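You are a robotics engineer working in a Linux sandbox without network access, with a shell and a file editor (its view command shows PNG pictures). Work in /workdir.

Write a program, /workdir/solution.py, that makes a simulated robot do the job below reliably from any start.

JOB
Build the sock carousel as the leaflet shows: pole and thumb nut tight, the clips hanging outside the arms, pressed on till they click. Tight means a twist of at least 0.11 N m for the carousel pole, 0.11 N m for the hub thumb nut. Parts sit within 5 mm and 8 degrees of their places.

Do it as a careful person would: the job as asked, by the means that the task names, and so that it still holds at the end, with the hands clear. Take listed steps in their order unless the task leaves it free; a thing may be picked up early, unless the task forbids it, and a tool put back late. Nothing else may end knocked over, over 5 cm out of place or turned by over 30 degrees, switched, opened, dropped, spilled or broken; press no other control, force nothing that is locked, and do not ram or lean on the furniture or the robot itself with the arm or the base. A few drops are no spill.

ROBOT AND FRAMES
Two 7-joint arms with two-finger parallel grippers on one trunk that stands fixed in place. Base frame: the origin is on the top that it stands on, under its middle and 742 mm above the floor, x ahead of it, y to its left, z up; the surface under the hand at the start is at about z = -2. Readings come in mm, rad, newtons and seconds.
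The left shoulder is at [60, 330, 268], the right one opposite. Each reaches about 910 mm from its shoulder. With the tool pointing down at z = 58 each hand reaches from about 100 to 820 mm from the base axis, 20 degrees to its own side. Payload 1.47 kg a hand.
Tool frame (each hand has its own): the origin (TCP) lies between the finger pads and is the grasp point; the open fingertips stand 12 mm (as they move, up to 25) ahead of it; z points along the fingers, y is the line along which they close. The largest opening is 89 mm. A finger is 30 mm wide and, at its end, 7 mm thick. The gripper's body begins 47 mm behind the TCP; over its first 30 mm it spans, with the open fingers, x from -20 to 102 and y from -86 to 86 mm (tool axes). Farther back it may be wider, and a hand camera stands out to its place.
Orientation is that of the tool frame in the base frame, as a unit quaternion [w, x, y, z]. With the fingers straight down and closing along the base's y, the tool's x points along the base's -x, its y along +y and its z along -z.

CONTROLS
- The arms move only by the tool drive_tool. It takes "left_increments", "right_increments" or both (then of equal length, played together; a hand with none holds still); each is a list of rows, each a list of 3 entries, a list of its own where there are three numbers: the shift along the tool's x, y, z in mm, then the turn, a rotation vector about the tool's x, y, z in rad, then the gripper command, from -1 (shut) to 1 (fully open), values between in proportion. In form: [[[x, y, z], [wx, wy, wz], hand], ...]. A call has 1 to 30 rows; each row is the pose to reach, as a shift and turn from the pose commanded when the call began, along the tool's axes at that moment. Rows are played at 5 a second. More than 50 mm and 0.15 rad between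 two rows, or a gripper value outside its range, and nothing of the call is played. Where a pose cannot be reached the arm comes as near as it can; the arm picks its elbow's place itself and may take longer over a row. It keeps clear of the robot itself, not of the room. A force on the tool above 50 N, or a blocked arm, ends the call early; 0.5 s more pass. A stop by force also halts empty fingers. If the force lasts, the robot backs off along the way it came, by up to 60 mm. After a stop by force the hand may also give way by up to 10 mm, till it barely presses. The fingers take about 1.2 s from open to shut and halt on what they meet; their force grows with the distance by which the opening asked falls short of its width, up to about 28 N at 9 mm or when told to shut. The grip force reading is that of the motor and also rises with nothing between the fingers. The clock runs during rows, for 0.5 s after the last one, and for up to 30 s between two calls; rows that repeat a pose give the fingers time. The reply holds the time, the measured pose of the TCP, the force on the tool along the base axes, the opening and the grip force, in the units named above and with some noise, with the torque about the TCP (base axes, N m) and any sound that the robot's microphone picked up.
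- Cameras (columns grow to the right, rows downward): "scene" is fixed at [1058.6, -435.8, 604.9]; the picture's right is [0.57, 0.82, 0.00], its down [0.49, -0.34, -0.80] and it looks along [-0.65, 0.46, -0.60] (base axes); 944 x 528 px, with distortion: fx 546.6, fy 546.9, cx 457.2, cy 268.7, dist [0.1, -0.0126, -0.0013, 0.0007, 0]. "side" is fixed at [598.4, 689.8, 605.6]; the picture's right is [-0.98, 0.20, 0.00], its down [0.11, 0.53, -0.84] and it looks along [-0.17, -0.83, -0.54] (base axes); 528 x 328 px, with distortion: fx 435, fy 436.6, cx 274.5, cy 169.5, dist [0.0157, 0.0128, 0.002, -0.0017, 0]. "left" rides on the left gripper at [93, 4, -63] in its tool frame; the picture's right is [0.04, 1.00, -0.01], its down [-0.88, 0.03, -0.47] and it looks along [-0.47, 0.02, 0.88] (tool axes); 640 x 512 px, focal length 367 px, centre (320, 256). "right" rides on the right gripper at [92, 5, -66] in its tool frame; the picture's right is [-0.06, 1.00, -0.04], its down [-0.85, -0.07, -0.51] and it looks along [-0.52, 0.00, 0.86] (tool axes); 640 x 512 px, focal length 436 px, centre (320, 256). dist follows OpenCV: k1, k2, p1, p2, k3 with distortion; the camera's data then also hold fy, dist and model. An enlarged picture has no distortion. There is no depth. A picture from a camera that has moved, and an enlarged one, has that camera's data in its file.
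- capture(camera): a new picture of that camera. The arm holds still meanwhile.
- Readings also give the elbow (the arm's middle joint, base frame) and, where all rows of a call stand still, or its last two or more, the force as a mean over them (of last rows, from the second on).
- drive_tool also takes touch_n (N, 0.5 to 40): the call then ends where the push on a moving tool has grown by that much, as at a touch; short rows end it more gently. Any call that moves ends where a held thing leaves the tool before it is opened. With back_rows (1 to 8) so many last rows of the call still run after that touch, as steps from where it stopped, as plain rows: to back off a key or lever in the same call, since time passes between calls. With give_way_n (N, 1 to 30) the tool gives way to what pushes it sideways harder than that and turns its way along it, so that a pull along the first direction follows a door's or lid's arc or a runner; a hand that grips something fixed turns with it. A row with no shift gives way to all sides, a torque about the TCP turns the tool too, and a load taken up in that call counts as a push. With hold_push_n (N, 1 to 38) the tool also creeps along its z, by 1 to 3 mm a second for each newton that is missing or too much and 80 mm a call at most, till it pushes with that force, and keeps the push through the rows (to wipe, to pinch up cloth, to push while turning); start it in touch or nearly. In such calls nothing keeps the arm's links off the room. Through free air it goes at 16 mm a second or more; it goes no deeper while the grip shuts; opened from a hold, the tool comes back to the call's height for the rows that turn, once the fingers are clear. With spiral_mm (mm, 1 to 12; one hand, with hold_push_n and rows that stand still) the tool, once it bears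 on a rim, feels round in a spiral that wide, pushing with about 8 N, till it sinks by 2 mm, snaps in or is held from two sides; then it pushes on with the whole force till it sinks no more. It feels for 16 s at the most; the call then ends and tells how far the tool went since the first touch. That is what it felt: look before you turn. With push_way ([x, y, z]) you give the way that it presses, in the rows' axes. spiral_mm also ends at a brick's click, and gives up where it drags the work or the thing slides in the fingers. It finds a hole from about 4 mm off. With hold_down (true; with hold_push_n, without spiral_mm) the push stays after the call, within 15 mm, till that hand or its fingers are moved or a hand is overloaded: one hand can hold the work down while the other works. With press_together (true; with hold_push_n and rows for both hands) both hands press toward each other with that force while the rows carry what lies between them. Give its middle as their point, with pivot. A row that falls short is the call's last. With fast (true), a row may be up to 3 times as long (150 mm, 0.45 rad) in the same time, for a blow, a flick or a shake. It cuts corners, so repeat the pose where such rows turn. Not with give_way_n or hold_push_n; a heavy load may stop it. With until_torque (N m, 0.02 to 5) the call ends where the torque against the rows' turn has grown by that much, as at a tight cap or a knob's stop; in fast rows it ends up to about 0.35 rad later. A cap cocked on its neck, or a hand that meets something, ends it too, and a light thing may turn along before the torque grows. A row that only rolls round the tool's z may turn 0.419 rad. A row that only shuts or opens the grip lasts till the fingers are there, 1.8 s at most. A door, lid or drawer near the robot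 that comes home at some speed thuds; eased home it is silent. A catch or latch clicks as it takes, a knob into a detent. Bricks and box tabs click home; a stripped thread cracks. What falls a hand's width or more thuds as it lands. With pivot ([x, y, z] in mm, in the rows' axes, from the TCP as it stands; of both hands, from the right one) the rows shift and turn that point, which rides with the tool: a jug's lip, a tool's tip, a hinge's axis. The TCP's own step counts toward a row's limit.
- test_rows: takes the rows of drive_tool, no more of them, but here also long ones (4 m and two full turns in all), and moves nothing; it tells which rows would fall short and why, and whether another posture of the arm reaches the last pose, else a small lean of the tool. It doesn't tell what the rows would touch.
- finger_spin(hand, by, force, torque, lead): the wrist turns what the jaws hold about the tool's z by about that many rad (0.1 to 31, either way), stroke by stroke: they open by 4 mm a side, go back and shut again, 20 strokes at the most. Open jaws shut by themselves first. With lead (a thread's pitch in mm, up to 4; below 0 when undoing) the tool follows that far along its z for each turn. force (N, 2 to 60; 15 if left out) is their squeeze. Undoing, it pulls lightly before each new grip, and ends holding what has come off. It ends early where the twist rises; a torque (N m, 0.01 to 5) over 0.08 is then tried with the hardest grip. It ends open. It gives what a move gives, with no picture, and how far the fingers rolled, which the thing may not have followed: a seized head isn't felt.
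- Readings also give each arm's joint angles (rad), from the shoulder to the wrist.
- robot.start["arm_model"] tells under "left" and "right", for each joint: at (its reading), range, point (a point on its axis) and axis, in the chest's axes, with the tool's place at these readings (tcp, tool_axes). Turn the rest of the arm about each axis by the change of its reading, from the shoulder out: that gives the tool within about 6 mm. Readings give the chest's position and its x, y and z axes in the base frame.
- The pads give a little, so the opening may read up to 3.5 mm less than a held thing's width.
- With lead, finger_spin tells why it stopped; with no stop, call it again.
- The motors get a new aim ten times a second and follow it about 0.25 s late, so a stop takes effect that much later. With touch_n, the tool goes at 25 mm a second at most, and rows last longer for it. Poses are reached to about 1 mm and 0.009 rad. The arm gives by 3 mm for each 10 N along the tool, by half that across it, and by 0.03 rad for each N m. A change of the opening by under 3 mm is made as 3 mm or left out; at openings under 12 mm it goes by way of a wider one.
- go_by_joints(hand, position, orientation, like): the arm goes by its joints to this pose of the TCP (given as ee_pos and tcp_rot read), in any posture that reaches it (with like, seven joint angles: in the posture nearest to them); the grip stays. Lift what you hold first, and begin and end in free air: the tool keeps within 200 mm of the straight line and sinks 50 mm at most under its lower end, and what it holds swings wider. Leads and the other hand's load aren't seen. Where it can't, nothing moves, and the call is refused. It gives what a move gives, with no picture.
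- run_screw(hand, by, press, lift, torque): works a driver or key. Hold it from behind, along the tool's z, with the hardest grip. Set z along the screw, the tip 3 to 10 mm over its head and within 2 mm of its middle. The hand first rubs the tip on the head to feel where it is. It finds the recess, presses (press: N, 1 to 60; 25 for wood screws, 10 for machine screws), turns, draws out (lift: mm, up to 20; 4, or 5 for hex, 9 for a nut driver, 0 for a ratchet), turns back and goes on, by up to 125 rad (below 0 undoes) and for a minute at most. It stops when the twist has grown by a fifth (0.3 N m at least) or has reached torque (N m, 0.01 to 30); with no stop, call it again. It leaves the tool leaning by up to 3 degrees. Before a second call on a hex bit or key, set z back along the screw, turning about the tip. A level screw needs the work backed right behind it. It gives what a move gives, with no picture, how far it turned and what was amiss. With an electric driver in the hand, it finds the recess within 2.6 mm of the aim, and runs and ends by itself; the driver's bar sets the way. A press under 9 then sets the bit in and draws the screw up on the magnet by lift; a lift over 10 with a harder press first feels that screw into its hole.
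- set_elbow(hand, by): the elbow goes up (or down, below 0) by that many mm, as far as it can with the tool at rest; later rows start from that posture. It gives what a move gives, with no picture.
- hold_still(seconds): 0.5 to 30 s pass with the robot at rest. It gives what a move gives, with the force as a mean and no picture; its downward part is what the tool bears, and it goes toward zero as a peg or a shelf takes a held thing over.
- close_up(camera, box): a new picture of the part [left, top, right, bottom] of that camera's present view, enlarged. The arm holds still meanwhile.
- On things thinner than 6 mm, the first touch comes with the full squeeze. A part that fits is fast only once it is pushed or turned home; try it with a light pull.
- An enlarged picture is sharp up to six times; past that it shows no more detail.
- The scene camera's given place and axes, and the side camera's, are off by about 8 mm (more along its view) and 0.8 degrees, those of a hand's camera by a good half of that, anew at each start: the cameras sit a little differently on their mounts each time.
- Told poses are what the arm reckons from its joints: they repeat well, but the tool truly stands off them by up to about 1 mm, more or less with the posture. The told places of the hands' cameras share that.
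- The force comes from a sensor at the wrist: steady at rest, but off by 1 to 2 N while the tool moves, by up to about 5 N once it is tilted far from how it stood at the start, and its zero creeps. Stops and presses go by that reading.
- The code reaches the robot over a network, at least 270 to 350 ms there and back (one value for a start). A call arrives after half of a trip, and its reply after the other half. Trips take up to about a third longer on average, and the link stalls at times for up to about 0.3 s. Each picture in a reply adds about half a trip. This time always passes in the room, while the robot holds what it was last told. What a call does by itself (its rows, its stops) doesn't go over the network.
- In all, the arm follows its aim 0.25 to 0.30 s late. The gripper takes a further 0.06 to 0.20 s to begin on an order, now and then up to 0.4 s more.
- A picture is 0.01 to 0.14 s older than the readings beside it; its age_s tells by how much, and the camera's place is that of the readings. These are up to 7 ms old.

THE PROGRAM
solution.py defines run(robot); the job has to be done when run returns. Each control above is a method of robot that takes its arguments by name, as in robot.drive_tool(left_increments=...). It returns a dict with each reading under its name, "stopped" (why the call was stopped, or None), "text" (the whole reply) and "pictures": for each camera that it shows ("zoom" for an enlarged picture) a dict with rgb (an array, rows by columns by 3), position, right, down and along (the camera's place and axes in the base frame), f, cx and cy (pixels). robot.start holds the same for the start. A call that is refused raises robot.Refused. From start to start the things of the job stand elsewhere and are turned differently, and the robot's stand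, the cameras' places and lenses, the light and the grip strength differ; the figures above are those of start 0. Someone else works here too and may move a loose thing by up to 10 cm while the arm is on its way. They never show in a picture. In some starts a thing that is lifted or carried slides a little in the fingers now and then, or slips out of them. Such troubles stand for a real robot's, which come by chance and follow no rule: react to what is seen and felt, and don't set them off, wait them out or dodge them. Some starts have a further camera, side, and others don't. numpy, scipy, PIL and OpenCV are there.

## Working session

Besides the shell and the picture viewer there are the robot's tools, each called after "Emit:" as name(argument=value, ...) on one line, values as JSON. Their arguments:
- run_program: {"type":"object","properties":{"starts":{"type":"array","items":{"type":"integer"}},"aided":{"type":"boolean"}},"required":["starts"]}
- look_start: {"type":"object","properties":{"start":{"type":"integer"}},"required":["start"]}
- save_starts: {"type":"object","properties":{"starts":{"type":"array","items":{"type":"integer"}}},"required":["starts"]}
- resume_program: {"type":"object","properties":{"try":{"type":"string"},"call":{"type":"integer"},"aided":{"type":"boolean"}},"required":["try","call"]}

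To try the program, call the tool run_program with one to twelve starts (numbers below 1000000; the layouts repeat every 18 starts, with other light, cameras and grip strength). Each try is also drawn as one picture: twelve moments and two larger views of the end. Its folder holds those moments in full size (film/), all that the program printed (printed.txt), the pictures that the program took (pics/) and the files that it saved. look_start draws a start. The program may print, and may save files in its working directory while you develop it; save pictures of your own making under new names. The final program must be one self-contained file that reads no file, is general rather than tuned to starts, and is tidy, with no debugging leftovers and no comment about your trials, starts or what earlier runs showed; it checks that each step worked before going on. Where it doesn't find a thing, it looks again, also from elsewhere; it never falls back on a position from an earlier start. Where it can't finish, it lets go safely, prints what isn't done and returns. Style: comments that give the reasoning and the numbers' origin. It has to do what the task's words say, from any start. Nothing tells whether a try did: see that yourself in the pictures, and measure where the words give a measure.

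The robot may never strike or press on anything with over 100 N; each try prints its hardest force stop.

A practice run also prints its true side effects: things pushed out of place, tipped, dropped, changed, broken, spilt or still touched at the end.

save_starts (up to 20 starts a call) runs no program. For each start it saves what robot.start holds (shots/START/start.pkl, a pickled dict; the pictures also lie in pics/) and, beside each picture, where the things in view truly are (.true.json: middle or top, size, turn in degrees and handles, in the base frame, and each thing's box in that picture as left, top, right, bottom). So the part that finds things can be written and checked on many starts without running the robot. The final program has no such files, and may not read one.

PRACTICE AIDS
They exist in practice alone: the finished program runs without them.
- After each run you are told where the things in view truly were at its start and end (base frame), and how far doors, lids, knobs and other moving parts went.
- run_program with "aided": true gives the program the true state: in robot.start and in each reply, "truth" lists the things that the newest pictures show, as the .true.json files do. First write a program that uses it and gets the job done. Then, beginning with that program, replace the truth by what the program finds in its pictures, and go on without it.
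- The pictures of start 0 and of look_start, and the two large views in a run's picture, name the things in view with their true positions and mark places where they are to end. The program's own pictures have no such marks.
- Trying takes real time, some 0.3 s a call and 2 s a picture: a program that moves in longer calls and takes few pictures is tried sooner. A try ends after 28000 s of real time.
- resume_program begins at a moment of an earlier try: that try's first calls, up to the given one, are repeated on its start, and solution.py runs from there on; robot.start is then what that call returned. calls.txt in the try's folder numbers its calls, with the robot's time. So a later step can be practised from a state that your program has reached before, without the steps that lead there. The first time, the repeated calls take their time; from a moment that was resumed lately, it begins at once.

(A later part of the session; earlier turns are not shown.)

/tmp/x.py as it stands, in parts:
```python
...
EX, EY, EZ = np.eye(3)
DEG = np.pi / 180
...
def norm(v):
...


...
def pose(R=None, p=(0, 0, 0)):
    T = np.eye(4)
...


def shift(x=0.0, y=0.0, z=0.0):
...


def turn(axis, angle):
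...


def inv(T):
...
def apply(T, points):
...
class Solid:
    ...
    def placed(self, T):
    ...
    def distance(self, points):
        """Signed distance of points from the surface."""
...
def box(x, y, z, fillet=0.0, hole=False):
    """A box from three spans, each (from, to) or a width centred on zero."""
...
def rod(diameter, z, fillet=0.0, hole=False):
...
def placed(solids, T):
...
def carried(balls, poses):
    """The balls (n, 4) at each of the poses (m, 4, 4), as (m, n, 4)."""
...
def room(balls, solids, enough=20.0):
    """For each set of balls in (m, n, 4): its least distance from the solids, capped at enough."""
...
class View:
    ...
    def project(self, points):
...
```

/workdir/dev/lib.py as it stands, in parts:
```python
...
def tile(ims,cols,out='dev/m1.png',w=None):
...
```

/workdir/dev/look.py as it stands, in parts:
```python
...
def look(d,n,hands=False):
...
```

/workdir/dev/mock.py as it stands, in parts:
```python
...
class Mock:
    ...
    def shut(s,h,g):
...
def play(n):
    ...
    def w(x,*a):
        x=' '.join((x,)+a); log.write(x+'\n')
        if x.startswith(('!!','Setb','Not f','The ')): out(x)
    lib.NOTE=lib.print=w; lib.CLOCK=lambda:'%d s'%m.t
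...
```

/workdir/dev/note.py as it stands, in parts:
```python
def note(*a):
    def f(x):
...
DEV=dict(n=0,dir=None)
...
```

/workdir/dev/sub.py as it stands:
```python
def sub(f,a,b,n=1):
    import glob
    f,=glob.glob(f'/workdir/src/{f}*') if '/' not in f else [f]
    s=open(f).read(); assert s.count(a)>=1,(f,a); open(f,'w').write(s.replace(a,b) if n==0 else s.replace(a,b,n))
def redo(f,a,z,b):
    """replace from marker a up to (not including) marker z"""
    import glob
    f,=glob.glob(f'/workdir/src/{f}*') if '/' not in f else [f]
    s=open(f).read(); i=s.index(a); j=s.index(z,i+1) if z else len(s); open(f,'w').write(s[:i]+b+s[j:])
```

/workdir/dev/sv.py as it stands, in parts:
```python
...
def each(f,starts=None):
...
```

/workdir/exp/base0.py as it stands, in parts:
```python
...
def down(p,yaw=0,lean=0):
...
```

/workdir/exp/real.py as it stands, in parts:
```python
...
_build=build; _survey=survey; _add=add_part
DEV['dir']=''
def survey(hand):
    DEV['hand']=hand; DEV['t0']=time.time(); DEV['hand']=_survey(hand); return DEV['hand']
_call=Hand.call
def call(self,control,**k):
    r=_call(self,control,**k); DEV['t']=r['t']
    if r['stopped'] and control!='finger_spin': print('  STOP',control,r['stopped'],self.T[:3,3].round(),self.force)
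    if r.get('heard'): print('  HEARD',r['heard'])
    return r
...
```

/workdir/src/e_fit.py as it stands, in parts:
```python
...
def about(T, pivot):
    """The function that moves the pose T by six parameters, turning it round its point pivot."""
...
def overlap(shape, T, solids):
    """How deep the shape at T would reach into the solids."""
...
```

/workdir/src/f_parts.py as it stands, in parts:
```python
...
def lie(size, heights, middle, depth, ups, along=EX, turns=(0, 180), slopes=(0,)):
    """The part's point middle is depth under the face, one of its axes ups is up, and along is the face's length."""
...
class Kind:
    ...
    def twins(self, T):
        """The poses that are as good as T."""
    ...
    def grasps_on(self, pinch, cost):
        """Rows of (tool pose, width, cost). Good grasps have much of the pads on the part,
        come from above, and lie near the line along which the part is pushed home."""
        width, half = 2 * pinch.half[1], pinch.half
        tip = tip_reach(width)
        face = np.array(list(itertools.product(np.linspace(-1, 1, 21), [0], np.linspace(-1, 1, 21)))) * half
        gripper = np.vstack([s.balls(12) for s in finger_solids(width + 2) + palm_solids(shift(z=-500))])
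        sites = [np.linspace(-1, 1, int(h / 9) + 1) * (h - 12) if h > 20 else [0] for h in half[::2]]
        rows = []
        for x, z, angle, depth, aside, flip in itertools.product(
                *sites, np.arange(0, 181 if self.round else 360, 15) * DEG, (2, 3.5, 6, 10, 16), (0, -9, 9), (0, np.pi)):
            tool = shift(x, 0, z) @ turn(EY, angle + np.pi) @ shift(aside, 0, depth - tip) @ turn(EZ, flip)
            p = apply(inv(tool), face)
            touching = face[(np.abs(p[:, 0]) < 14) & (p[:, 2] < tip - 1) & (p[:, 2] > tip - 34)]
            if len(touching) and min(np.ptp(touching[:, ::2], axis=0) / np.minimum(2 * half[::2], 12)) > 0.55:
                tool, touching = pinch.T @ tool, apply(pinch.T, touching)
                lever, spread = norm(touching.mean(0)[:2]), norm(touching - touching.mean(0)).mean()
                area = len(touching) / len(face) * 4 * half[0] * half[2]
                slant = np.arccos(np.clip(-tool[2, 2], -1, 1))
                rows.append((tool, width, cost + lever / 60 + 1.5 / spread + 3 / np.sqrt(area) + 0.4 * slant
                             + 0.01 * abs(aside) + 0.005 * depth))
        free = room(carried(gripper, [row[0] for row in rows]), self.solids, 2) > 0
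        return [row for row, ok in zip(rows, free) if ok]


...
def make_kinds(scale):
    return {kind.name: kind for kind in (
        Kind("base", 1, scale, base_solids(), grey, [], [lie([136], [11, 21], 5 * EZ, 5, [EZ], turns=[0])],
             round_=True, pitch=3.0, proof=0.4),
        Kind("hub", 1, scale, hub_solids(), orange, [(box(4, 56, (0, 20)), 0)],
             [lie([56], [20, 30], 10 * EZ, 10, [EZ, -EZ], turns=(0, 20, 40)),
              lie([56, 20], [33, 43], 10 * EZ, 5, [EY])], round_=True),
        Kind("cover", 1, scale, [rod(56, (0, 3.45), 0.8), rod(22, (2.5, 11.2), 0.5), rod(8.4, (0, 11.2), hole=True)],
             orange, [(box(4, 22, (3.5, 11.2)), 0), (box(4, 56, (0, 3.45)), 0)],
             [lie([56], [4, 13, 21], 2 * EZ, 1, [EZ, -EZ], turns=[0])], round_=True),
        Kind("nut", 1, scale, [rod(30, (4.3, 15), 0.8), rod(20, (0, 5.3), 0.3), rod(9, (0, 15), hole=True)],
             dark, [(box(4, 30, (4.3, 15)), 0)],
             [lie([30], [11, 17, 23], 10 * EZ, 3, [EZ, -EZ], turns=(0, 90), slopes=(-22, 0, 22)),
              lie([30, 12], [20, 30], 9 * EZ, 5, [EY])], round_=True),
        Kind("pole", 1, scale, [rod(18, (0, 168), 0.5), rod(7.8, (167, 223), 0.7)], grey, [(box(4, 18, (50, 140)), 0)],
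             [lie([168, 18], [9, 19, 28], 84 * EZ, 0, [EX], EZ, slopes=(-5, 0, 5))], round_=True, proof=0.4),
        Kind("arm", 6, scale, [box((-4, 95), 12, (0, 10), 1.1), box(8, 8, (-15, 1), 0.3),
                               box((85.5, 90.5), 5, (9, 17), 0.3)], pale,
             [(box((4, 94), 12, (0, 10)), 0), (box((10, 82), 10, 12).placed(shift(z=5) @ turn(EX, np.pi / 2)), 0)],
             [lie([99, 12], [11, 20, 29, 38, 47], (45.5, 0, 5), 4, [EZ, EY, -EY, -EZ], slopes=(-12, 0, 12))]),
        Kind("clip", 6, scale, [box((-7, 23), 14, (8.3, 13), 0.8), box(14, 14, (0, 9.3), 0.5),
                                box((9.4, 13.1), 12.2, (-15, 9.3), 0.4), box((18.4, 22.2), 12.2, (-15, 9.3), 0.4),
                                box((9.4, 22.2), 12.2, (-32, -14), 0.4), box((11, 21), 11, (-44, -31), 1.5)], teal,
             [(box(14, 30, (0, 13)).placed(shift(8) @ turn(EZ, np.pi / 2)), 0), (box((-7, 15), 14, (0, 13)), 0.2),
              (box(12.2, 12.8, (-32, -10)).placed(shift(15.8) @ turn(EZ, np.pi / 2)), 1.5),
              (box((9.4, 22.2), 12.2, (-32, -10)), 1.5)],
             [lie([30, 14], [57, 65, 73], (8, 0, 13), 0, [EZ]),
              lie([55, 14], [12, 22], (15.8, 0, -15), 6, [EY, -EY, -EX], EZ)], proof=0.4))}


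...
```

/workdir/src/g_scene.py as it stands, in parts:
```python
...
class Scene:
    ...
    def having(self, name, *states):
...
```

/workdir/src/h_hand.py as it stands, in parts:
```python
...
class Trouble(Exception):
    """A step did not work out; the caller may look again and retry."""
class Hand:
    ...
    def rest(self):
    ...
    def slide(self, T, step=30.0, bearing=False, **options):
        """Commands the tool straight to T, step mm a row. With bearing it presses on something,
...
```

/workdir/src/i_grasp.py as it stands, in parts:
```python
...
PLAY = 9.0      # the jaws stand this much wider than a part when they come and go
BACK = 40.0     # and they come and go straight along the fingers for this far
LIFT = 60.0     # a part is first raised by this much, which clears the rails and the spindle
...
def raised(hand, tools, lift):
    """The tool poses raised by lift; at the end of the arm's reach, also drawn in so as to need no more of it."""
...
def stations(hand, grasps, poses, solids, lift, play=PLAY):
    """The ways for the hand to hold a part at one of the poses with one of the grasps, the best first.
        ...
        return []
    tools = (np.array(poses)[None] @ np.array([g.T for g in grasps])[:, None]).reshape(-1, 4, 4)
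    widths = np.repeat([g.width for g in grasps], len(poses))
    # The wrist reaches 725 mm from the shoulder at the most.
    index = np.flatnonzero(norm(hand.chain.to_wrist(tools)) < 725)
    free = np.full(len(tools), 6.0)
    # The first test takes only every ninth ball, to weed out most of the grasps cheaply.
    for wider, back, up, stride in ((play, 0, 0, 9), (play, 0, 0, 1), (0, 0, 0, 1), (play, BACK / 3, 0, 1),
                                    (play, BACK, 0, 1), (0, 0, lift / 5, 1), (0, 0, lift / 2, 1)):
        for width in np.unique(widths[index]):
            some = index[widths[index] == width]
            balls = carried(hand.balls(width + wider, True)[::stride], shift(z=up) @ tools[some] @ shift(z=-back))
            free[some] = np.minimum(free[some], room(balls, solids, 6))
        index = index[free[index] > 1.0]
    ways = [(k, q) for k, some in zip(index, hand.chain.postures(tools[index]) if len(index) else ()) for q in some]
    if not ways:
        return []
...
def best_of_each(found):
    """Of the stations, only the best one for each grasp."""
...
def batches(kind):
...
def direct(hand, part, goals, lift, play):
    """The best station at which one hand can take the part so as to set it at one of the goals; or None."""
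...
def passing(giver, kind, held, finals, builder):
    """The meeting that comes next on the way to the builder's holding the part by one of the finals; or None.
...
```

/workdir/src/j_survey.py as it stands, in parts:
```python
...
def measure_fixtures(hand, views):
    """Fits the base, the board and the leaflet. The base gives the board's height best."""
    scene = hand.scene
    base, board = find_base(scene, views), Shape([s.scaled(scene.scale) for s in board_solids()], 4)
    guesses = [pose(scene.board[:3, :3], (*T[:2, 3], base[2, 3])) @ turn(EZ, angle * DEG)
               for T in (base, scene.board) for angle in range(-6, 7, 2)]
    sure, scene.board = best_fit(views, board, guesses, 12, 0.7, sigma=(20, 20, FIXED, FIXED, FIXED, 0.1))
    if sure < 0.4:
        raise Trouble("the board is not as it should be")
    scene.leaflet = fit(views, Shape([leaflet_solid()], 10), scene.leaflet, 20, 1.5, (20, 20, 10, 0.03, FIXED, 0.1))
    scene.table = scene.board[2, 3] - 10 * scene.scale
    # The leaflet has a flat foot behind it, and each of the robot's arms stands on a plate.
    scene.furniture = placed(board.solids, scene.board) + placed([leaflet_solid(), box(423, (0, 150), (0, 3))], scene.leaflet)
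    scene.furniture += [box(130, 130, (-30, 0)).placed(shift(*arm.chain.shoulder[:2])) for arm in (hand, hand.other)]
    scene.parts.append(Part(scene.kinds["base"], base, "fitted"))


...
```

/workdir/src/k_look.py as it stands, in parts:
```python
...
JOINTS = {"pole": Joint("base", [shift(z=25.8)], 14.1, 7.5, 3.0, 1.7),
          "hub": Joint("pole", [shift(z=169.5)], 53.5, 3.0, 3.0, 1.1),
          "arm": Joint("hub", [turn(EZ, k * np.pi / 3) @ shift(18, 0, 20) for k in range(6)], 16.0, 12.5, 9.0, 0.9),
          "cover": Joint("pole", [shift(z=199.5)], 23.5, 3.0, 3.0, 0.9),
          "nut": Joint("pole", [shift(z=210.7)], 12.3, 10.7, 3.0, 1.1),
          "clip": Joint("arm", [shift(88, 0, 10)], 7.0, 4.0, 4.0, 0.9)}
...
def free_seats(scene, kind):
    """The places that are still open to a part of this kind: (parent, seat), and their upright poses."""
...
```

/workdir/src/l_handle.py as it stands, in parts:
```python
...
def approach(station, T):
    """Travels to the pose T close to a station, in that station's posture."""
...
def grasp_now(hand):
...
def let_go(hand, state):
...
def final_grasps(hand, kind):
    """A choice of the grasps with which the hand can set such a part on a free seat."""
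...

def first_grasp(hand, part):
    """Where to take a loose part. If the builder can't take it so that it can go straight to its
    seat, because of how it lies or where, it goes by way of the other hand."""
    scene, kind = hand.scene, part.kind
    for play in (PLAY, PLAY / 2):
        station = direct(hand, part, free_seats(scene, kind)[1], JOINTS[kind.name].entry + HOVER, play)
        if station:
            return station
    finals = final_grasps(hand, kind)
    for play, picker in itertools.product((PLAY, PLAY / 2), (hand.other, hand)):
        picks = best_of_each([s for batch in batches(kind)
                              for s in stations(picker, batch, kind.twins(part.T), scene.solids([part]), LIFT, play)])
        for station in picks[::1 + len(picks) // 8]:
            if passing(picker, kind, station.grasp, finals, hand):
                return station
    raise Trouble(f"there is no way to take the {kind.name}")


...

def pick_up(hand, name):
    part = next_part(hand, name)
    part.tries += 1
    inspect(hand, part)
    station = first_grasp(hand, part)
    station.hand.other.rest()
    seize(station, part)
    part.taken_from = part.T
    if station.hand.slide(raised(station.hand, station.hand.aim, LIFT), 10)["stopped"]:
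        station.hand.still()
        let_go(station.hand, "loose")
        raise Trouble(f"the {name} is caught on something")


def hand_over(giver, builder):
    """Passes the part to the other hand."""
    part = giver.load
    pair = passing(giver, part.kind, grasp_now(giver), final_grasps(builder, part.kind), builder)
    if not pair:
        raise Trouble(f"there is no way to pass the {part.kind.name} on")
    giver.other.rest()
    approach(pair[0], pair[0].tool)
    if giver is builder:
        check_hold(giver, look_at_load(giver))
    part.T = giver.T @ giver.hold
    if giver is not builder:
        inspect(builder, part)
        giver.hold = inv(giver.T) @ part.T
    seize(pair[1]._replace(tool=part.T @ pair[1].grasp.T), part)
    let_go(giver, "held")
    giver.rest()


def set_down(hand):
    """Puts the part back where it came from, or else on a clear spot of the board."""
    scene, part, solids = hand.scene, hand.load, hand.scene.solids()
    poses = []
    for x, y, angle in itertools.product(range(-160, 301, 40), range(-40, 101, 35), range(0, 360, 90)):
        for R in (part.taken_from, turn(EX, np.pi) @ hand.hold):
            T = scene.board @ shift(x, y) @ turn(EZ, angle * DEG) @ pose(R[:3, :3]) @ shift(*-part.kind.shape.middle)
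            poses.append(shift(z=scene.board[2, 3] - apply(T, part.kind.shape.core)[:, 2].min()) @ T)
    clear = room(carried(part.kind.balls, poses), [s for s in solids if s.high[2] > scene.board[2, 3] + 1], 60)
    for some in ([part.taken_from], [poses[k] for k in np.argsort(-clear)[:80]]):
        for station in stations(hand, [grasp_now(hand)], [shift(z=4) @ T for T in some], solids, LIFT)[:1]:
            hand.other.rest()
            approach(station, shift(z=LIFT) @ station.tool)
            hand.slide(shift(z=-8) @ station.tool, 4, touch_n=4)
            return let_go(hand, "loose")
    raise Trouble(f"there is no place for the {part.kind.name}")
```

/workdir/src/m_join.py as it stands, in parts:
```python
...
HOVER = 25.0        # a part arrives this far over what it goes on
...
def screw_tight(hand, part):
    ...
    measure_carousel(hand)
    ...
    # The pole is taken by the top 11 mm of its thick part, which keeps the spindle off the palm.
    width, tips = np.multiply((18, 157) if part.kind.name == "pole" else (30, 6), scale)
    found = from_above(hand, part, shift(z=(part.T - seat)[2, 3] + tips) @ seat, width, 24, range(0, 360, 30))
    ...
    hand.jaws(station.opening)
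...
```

View /workdir/dev/m1.png

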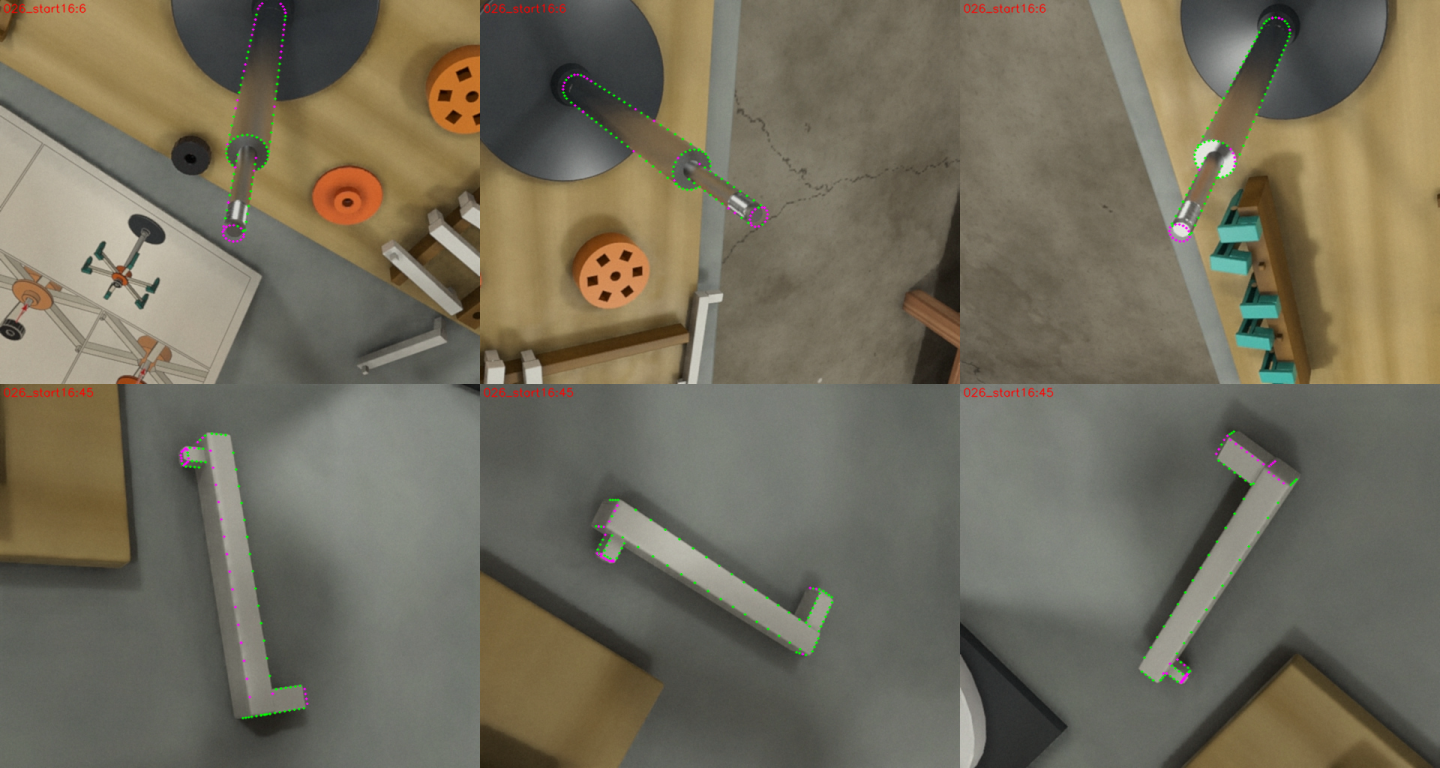

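```bash
cd /workdir && ./py - <<'EOF'
from look import *
for s in range(18):
    T=true_things(s); h=[t for t in T if t['name']=='arm hub']; a=[t['foot_top_z'][0] for t in T if t['name'] in('carousel arm','hub thumb nut') and t['tilt'] in (0,90)]
    if h and a and min(a)<h[0]['foot_top_z'][0]-3: print(s,h[0]['size'][0],h[0]['foot_top_z'][0]-min(a),end=' | ')
V,p,T,sc=look('026_start16',45); ims=[]
for v in V:
    for pt in ((83,0,12),):
        x,y=v.project(apply(T,pt)).astype(int); ims.append(v.rgb[max(y-40,0):y+40,x-50:x+50])
V,p,T,sc=look('026_start16',6)
for v in V: x,y=v.project(apply(T,(0,0,200))).astype(int); ims.append(v.rgb[max(y-40,0):y+40,x-50:x+50])
tile(ims,6,w=240)
EOF
./py - <<'EOF'
from sub import *
redo('f_parts','        rows = []\n        for x, z, angle, depth','        free = room(carried(gripper','''        rows = []
        for x, z, angle, depth, aside in itertools.product(
                *sites, np.arange(0, 181 if self.round else 360, 15) * DEG, (-2, -0.5, 1, 2.5, 4, 6, 10, 16),
                [0] if half[::2].max() > 20 else (0, -9, 9, -12, 12)):
            tool = shift(x, 0, z) @ turn(EY, angle + np.pi) @ shift(aside, 0, depth - tip)
            p = apply(inv(tool), face)
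            touching = face[(np.abs(p[:, 0]) < 14) & (p[:, 2] < tip - 1) & (p[:, 2] > tip - 34)]
            bite = min(np.ptp(touching[:, ::2], axis=0) / np.minimum(2 * half[::2], 14)) if len(touching) else 0
            if bite > 0.29:
                tool, touching = pinch.T @ tool, apply(pinch.T, touching)
                lever, spread = norm(touching.mean(0)[:2]), norm(touching - touching.mean(0)).mean()
                area = len(touching) / len(face) * 4 * half[0] * half[2]
                slant = np.arccos(np.clip(-tool[2, 2], -1, 1))
                rows += [(tool @ turn(EZ, flip), width, cost + lever / 60 + 1 / spread + 2 / np.sqrt(area) + 0.4 * slant
                          + 0.2 / min(bite, 1) + 0.02 * abs(aside) + 0.005 * depth) for flip in (0, np.pi)]
''')
sub('f_parts','rod(18, (0, 168), 0.5), rod(7.8, (167, 223), 0.7)','rod(18, (0, 169.7), 0.5), rod(7.8, (168, 222.7), 0.9)')
sub('f_parts','[(box(4, 18, (50, 140)), 0)]','[(box(10, 18, (50, 140)), 0)]')
sub('f_parts','dark, [(box(4, 30, (4.3, 15)), 0)]','dark, [(box(4, 30, (4.3, 15)), 0), (box(4, 20, (0, 4.3)), 0.5)]')
sub('f_parts','''turn(EX, np.pi / 2)), 0)],
             [lie([99''','''turn(EX, np.pi / 2)), 0),
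              (box(8, 8, (-15, 0)).placed(turn(EZ, np.pi / 2)), 2), (box(8, 8, (-15, 0)), 2)],
             [lie([99''')
sub('f_parts','if bite > 0.29:','# A round part must be held past its middle, or it would be squeezed out.\n            if bite > 0.29 and (not self.round or np.ptp(touching[:, 0]) > 1.7 * half[0]):')
sub('i_grasp','(0, 0, lift / 2, 1)):','(0, 0, lift / 2, 1), (0, 0, lift, 1)):')
sub('m_join','(18, 157)','(18, 158.5)')
sub('j_survey','scene.board[2, 3] - 10 * scene.scale','scene.board[2, 3] - 10.5')
redo('l_handle','def first_grasp','def pick_up','''def straight_on(hand, part, play=PLAY):
    return direct(hand, part, free_seats(hand.scene, part.kind)[1], JOINTS[part.kind.name].entry + HOVER, play)


def first_grasp(hand, part):
    """Where to take a loose part. If the builder can't take it straight to its seat, because of how or where
    it lies, it goes by way of the other hand; failing that, it is taken anyhow and laid somewhere better."""
    station = straight_on(hand, part) or straight_on(hand, part, PLAY / 2)
    if station:
        return station
    kind, solids, finals = part.kind, hand.scene.solids([part]), final_grasps(hand, part.kind)
    # In a tight spot the jaws may come a little askew or aside; they square the part up as they shut.
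    place = about(part.T, kind.shape.middle)
    askew = [place(np.array([0, y, z, roll, 0, 0]))
             for y, z in ((0, 0), (3, 0), (-3, 0), (0, 3), (0, -3)) for roll in (0, -0.2, 0.2)]
    for poses, play in ((kind.twins(part.T), PLAY), (kind.twins(part.T), PLAY / 2), (askew, PLAY)):
        anyhow = []
        for picker in (hand.other, hand):
            picks = best_of_each([s for batch in batches(kind) for s in stations(picker, batch, poses, solids, LIFT, play)])
            for station in picks[::1 + len(picks) // 8]:
                if passing(picker, kind, station.grasp, finals, hand):
                    return station
            anyhow += picks[:1]
        if anyhow:
            return min(anyhow, key=lambda station: station.cost)
    raise Trouble(f"there is no way to take the {kind.name}")


def next_part(hand, name):
    """The loose part to take next: none that lies under another or has just made trouble, and
    the awkward ones while most seats are free, as long as they can go straight on."""
    def unready(part):
        others = [s for other in hand.scene.parts if other is not part and other.state == "loose" for s in other.solids()]
        return part.tries // 2 + any(overlap(part.kind.shape, shift(z=z) @ part.T, others) > 2 for z in (6, 12, 20, 30))

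    loose = hand.scene.having(name, "loose")
    ready = sorted((part for part in loose if unready(part) == min(map(unready, loose))),
                   key=lambda part: (round(part.T[2, 2]), -norm(part.middle - hand.chain.shoulder)))
    return next((part for part in ready if len(ready) > 1 and straight_on(hand, part)), ready[0])


''')
sub('l_handle','''        raise Trouble(f"there is no way to pass the {part.kind.name} on")
''','''        return set_down(giver, elsewhere=True)
''')
sub('l_handle','"""Passes the part to the other hand."""','"""Passes the part to the other hand, or where that can\'t be done, lays it within the reach of both."""')
redo('l_handle','def set_down',None,'''def clear_spots(hand):
    """Poses for laying the held part on the board or between it and the leaflet: as it lay before, or with
    the fingers pointing down. The best have room all round, also from the carousel, and both hands reach them."""
    scene, part, poses, costs = hand.scene, hand.load, [], []
    for x, y in itertools.product(range(-320, 321, 40), (-40, -5, 30, 65, 95, 215)):
        spot = apply(scene.board, (x, y, 0 if y < 150 else scene.table - scene.board[2, 3]))
        cost = (max(max(norm((spot - each.chain.shoulder)[:2]) for each in (hand, hand.other)) - 620, 0) / 4
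                + max(200 - norm(spot - scene.having("base")[0].middle), 0) / 4
                - min([s.distance(spot + 10 * EZ) for s in scene.solids() if s.high[2] > spot[2] + 2] + [70]))
        for (extra, R), angle in itertools.product(((0, part.taken_from), (30, turn(EX, np.pi) @ hand.hold)), range(0, 360, 90)):
            T = shift(*spot) @ turn(EZ, angle * DEG) @ pose(R[:3, :3]) @ shift(*-part.kind.shape.middle)
            poses.append(shift(z=spot[2] - apply(T, part.kind.shape.core)[:, 2].min()) @ T)
            costs.append(cost + extra)
    return [poses[k] for k in np.argsort(costs)]


def set_down(hand, elsewhere=False):
    """Puts the part back where it came from, or else on a clear spot."""
    part, spots_ = hand.load, clear_spots(hand)
    for some in ([] if elsewhere else [part.taken_from], spots_[:12], spots_[12:60], spots_[60:300]):
        for station in stations(hand, [grasp_now(hand)], [shift(z=4) @ T for T in some], hand.scene.solids(), BACK)[:1]:
            note('set down', part.kind.name, hand.name, station.tool[:3, 3])
            hand.other.rest()
            approach(station, raised(hand, station.tool, BACK))
            hand.slide(shift(z=-8) @ station.tool, 3, touch_n=4)
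            return let_go(hand, "loose")
    raise Trouble(f"there is no place for the {part.kind.name}")


''')
sub('/workdir/exp/real.py',"DEV['dir']=''","""DEV['dir']=''
def NOTE(x):
    with open('log.txt','a') as f: f.write(x+'\\n')
_print=print
def print(*a):
    x=' '.join(map(str,a)); NOTE(x+' c%d'%DEV['calls'])
    if x[0]!=' ': _print(x[:110].replace('Setback: ',''))""")
sub('/workdir/dev/mock.py',"if x.startswith(('!!','Setb','Not f','The ')): out(x)","if x.startswith(('!!','Setb','Not f','set down')) or x.startswith('seize') and ' left ' in x: out(x.replace('Setback: ','')[:40 if x[0]!='s' else 19])")
EOF
timeout 560 ./py dev/mock.py 38 39 40 46 47 50 51 37 | cut -c1-420
```

```text
1 53.0 10.0 | 8 52.0 11.0 | 13 54.0 10.0 | 14 54.0 11.0 | 16 53.0 10.0 | 38 seize arm left cost | the arm can't be made out in the fingers | set down arm right  | !!BUMP go -4.48 [519.8 -214.5 376.1] | sim 1627 s, cpu 111 s, 181 pics, 871 calls, H []
39 seize arm left cost | sim 1486 s, cpu 104 s, 172 pics, 772 calls, H []
40 seize arm left cost | sim 1456 s, cpu 97 s, 172 pics, 742 calls, H []
46 seize arm left cost | sim 1407 s, cpu 109 s, 175 pics, 717 calls, H []
47 set down nut right  | seize nut left cost | sim 1513 s, cpu 190 s, 177 pics, 776 calls, H []
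50 sim 1392 s, cpu 93 s, 169 pics, 699 calls, H []
51 the arm can't be made out in the fingers | set down arm right  | the arm can't be made out in the fingers | set down arm right  | seize arm left cost | there is no way to take the clip. | there is no way to take the clip. | there is no way to take the clip. | there is no way to take the clip. | there is no way to take the clip. | there is no way to take the clip. | there is no way to take the clip. | Not finished:
37 seize arm left cost | sim 1420 s, cpu 96 s, 172 pics, 717 calls, H []
```

View /workdir/dev/m1.png

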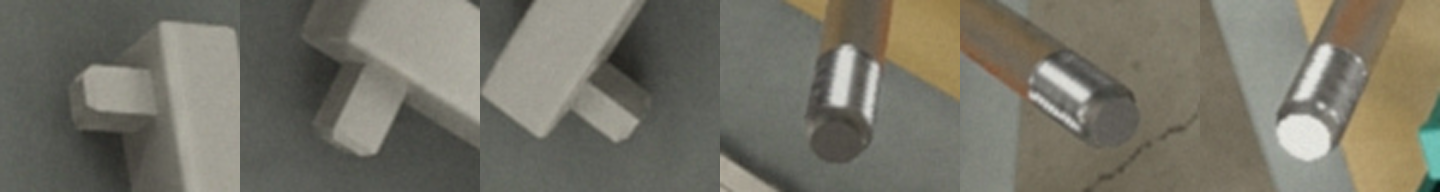

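```bash
cd /workdir; ls; wc -l src/*; cat mk.sh; cat exp/real.py; cat dev/note.py
```

```text
__pycache__
dev
exp
mk.sh
pics
py
runs
shots
solution.py
src
start0
    96 src/a_geom.py
   100 src/b_solids.py
   141 src/c_kin.py
    73 src/d_view.py
   199 src/e_fit.py
    67 src/e_spot.py
   157 src/f_parts.py
    41 src/g_scene.py
   288 src/h_hand.py
   127 src/i_grasp.py
   193 src/j_survey.py
   215 src/k_look.py
   169 src/l_handle.py
   200 src/m_join.py
    87 src/n_build.py
  2153 total
#!/bin/sh
# usage: mk.sh SECONDS files...   (practice build with a wall-clock watchdog)
S=$1; shift
cat "$@" > /workdir/solution.py
cat >> /workdir/solution.py <<EOT


_run = run
def run(robot):
    import threading, os, sys, _thread, time, faulthandler
    def dog():
        time.sleep($S); print('WATCHDOG', flush=True); _thread.interrupt_main()
        time.sleep(60); os._exit(1)
    threading.Thread(target=dog, daemon=True).start()
    try:
        _run(robot)
    except KeyboardInterrupt:
        import traceback; traceback.print_exc(file=sys.stdout)
EOT
python3 -m py_compile /workdir/solution.py
import time
_build=build; _survey=survey; _add=add_part
DEV['dir']=''
def NOTE(x):
    with open('log.txt','a') as f: f.write(x+'\n')
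_print=print
def print(*a):
    x=' '.join(map(str,a)); NOTE(x+' c%d'%DEV['calls'])
    if x[0]!=' ': _print(x[:110].replace('Setback: ',''))
def survey(hand):
    DEV['hand']=hand; DEV['t0']=time.time(); DEV['hand']=_survey(hand); return DEV['hand']
_call=Hand.call
def call(self,control,**k):
    r=_call(self,control,**k); DEV['t']=r['t']
    if r['stopped'] and control!='finger_spin': print('  STOP',control,r['stopped'],self.T[:3,3].round(),self.force)
    if r.get('heard'): print('  HEARD',r['heard'])
    return r
Hand.call=call
def CLOCK(): return 't %d real %d'%(DEV['t'],time.time()-DEV['t0'])
_LOOK=LOOK; _init=Hand.__init__
class Spy:
    def __init__(s,r): s.r=r; DEV['calls']=0
    def __getattr__(s,n):
        f=getattr(s.r,n)
        if n in('start','Refused'): return f
        def g(**k):
            DEV['calls']+=1; r=f(**k)
            if n in('capture','close_up'): DEV['truth']=r.get('truth')
            return r
        return g
NAMES={'arm hub':'hub','hub cover':'cover','carousel arm':'arm','carousel pole':'pole','hub thumb nut':'nut','sock clip':'clip'}
def LOOK(views,kind,T):
    m=apply(T,kind.shape.middle); tr=[t for t in DEV.get('truth') or [] if NAMES.get(t['name'])==kind.name]; x=''
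    if tr: t=min(tr,key=lambda t:norm(m-t['centre'])); x=' E%s %d/%d'%(np.round(m-t['centre'],1),np.arccos(np.clip(T[2,2],-1,1))/DEG+.5,t['tilt'])
    return _LOOK(views,kind,T)+' c%d'%DEV['calls']+x
_run0=run
def run(robot): _run0(Spy(robot))
def note(*a):
    def f(x):
        if isinstance(x,(float,np.floating)): return '%.2f'%x if abs(x)<10 else '%.1f'%x
        if isinstance(x,np.ndarray): return '['+' '.join('%.1f'%v for v in x.ravel())+']'
        if isinstance(x,(list,tuple)): return '('+' '.join(f(v) for v in x)+')'
        return str(x)
    NOTE(' '.join(f(x) for x in a))
NOTE=print

DEV=dict(n=0,dir=None)
def LOOK(views,kind,T):
    import pickle
    if DEV['dir'] is None: return ''
    DEV['n']+=1
    P=[dict(jpg=cv2.imencode('.jpg',v.rgb,[cv2.IMWRITE_JPEG_QUALITY,97,cv2.IMWRITE_JPEG_SAMPLING_FACTOR,cv2.IMWRITE_JPEG_SAMPLING_FACTOR_444])[1],position=v.told[:3,3],along=v.told[:3,2],right=v.told[:3,0],f=v.f,cx=v.centre[0],cy=v.centre[1],white=v.white,T=v.T,blockers=[(s.T,s.half,s.round) for s in v.blockers]) for v in views]
    pickle.dump((P,kind.name,T,STATE(DEV['hand'])),open(DEV['dir']+'look%d.pkl'%DEV['n'],'wb'))
    return '#%d'%DEV['n']
def STATE(h):
    sc=h.scene; ix=lambda p: None if p is None or p not in sc.parts else sc.parts.index(p)
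    return dict(sc={k:getattr(sc,k) for k in ('scale','table','board','leaflet')},furniture=[(s.T,s.half,s.round) for s in sc.furniture],main=h.name,
        parts=[(p.kind.name,p.T,p.state,ix(p.parent),p.seat,p.taken_from) for p in sc.parts],
        hands={x.name:dict({k:getattr(x,k) for k in ('T','q','gap','grip','fix','white','hold','calibrated','mount','aim')},load=ix(x.load)) for x in (h,h.other)})
def RESTORE(st,sc,hands=()):
    sc.__dict__.update(st['sc']); sc.kinds=make_kinds(sc.scale); sc.furniture=[Solid(*x) for x in st['furniture']]
    sc.parts=[Part(sc.kinds[p[0]],p[1],p[2]) for p in st['parts']]
    for p,x in zip(sc.parts,st['parts']): p.parent,p.seat,p.taken_from=None if x[3] is None else sc.parts[x[3]],x[4],x[5]
    for h in hands:
        h.__dict__.update(st['hands'][h.name]); h.load=None if h.load is None else sc.parts[h.load]
    return sc
def CLOCK(): return ''
```

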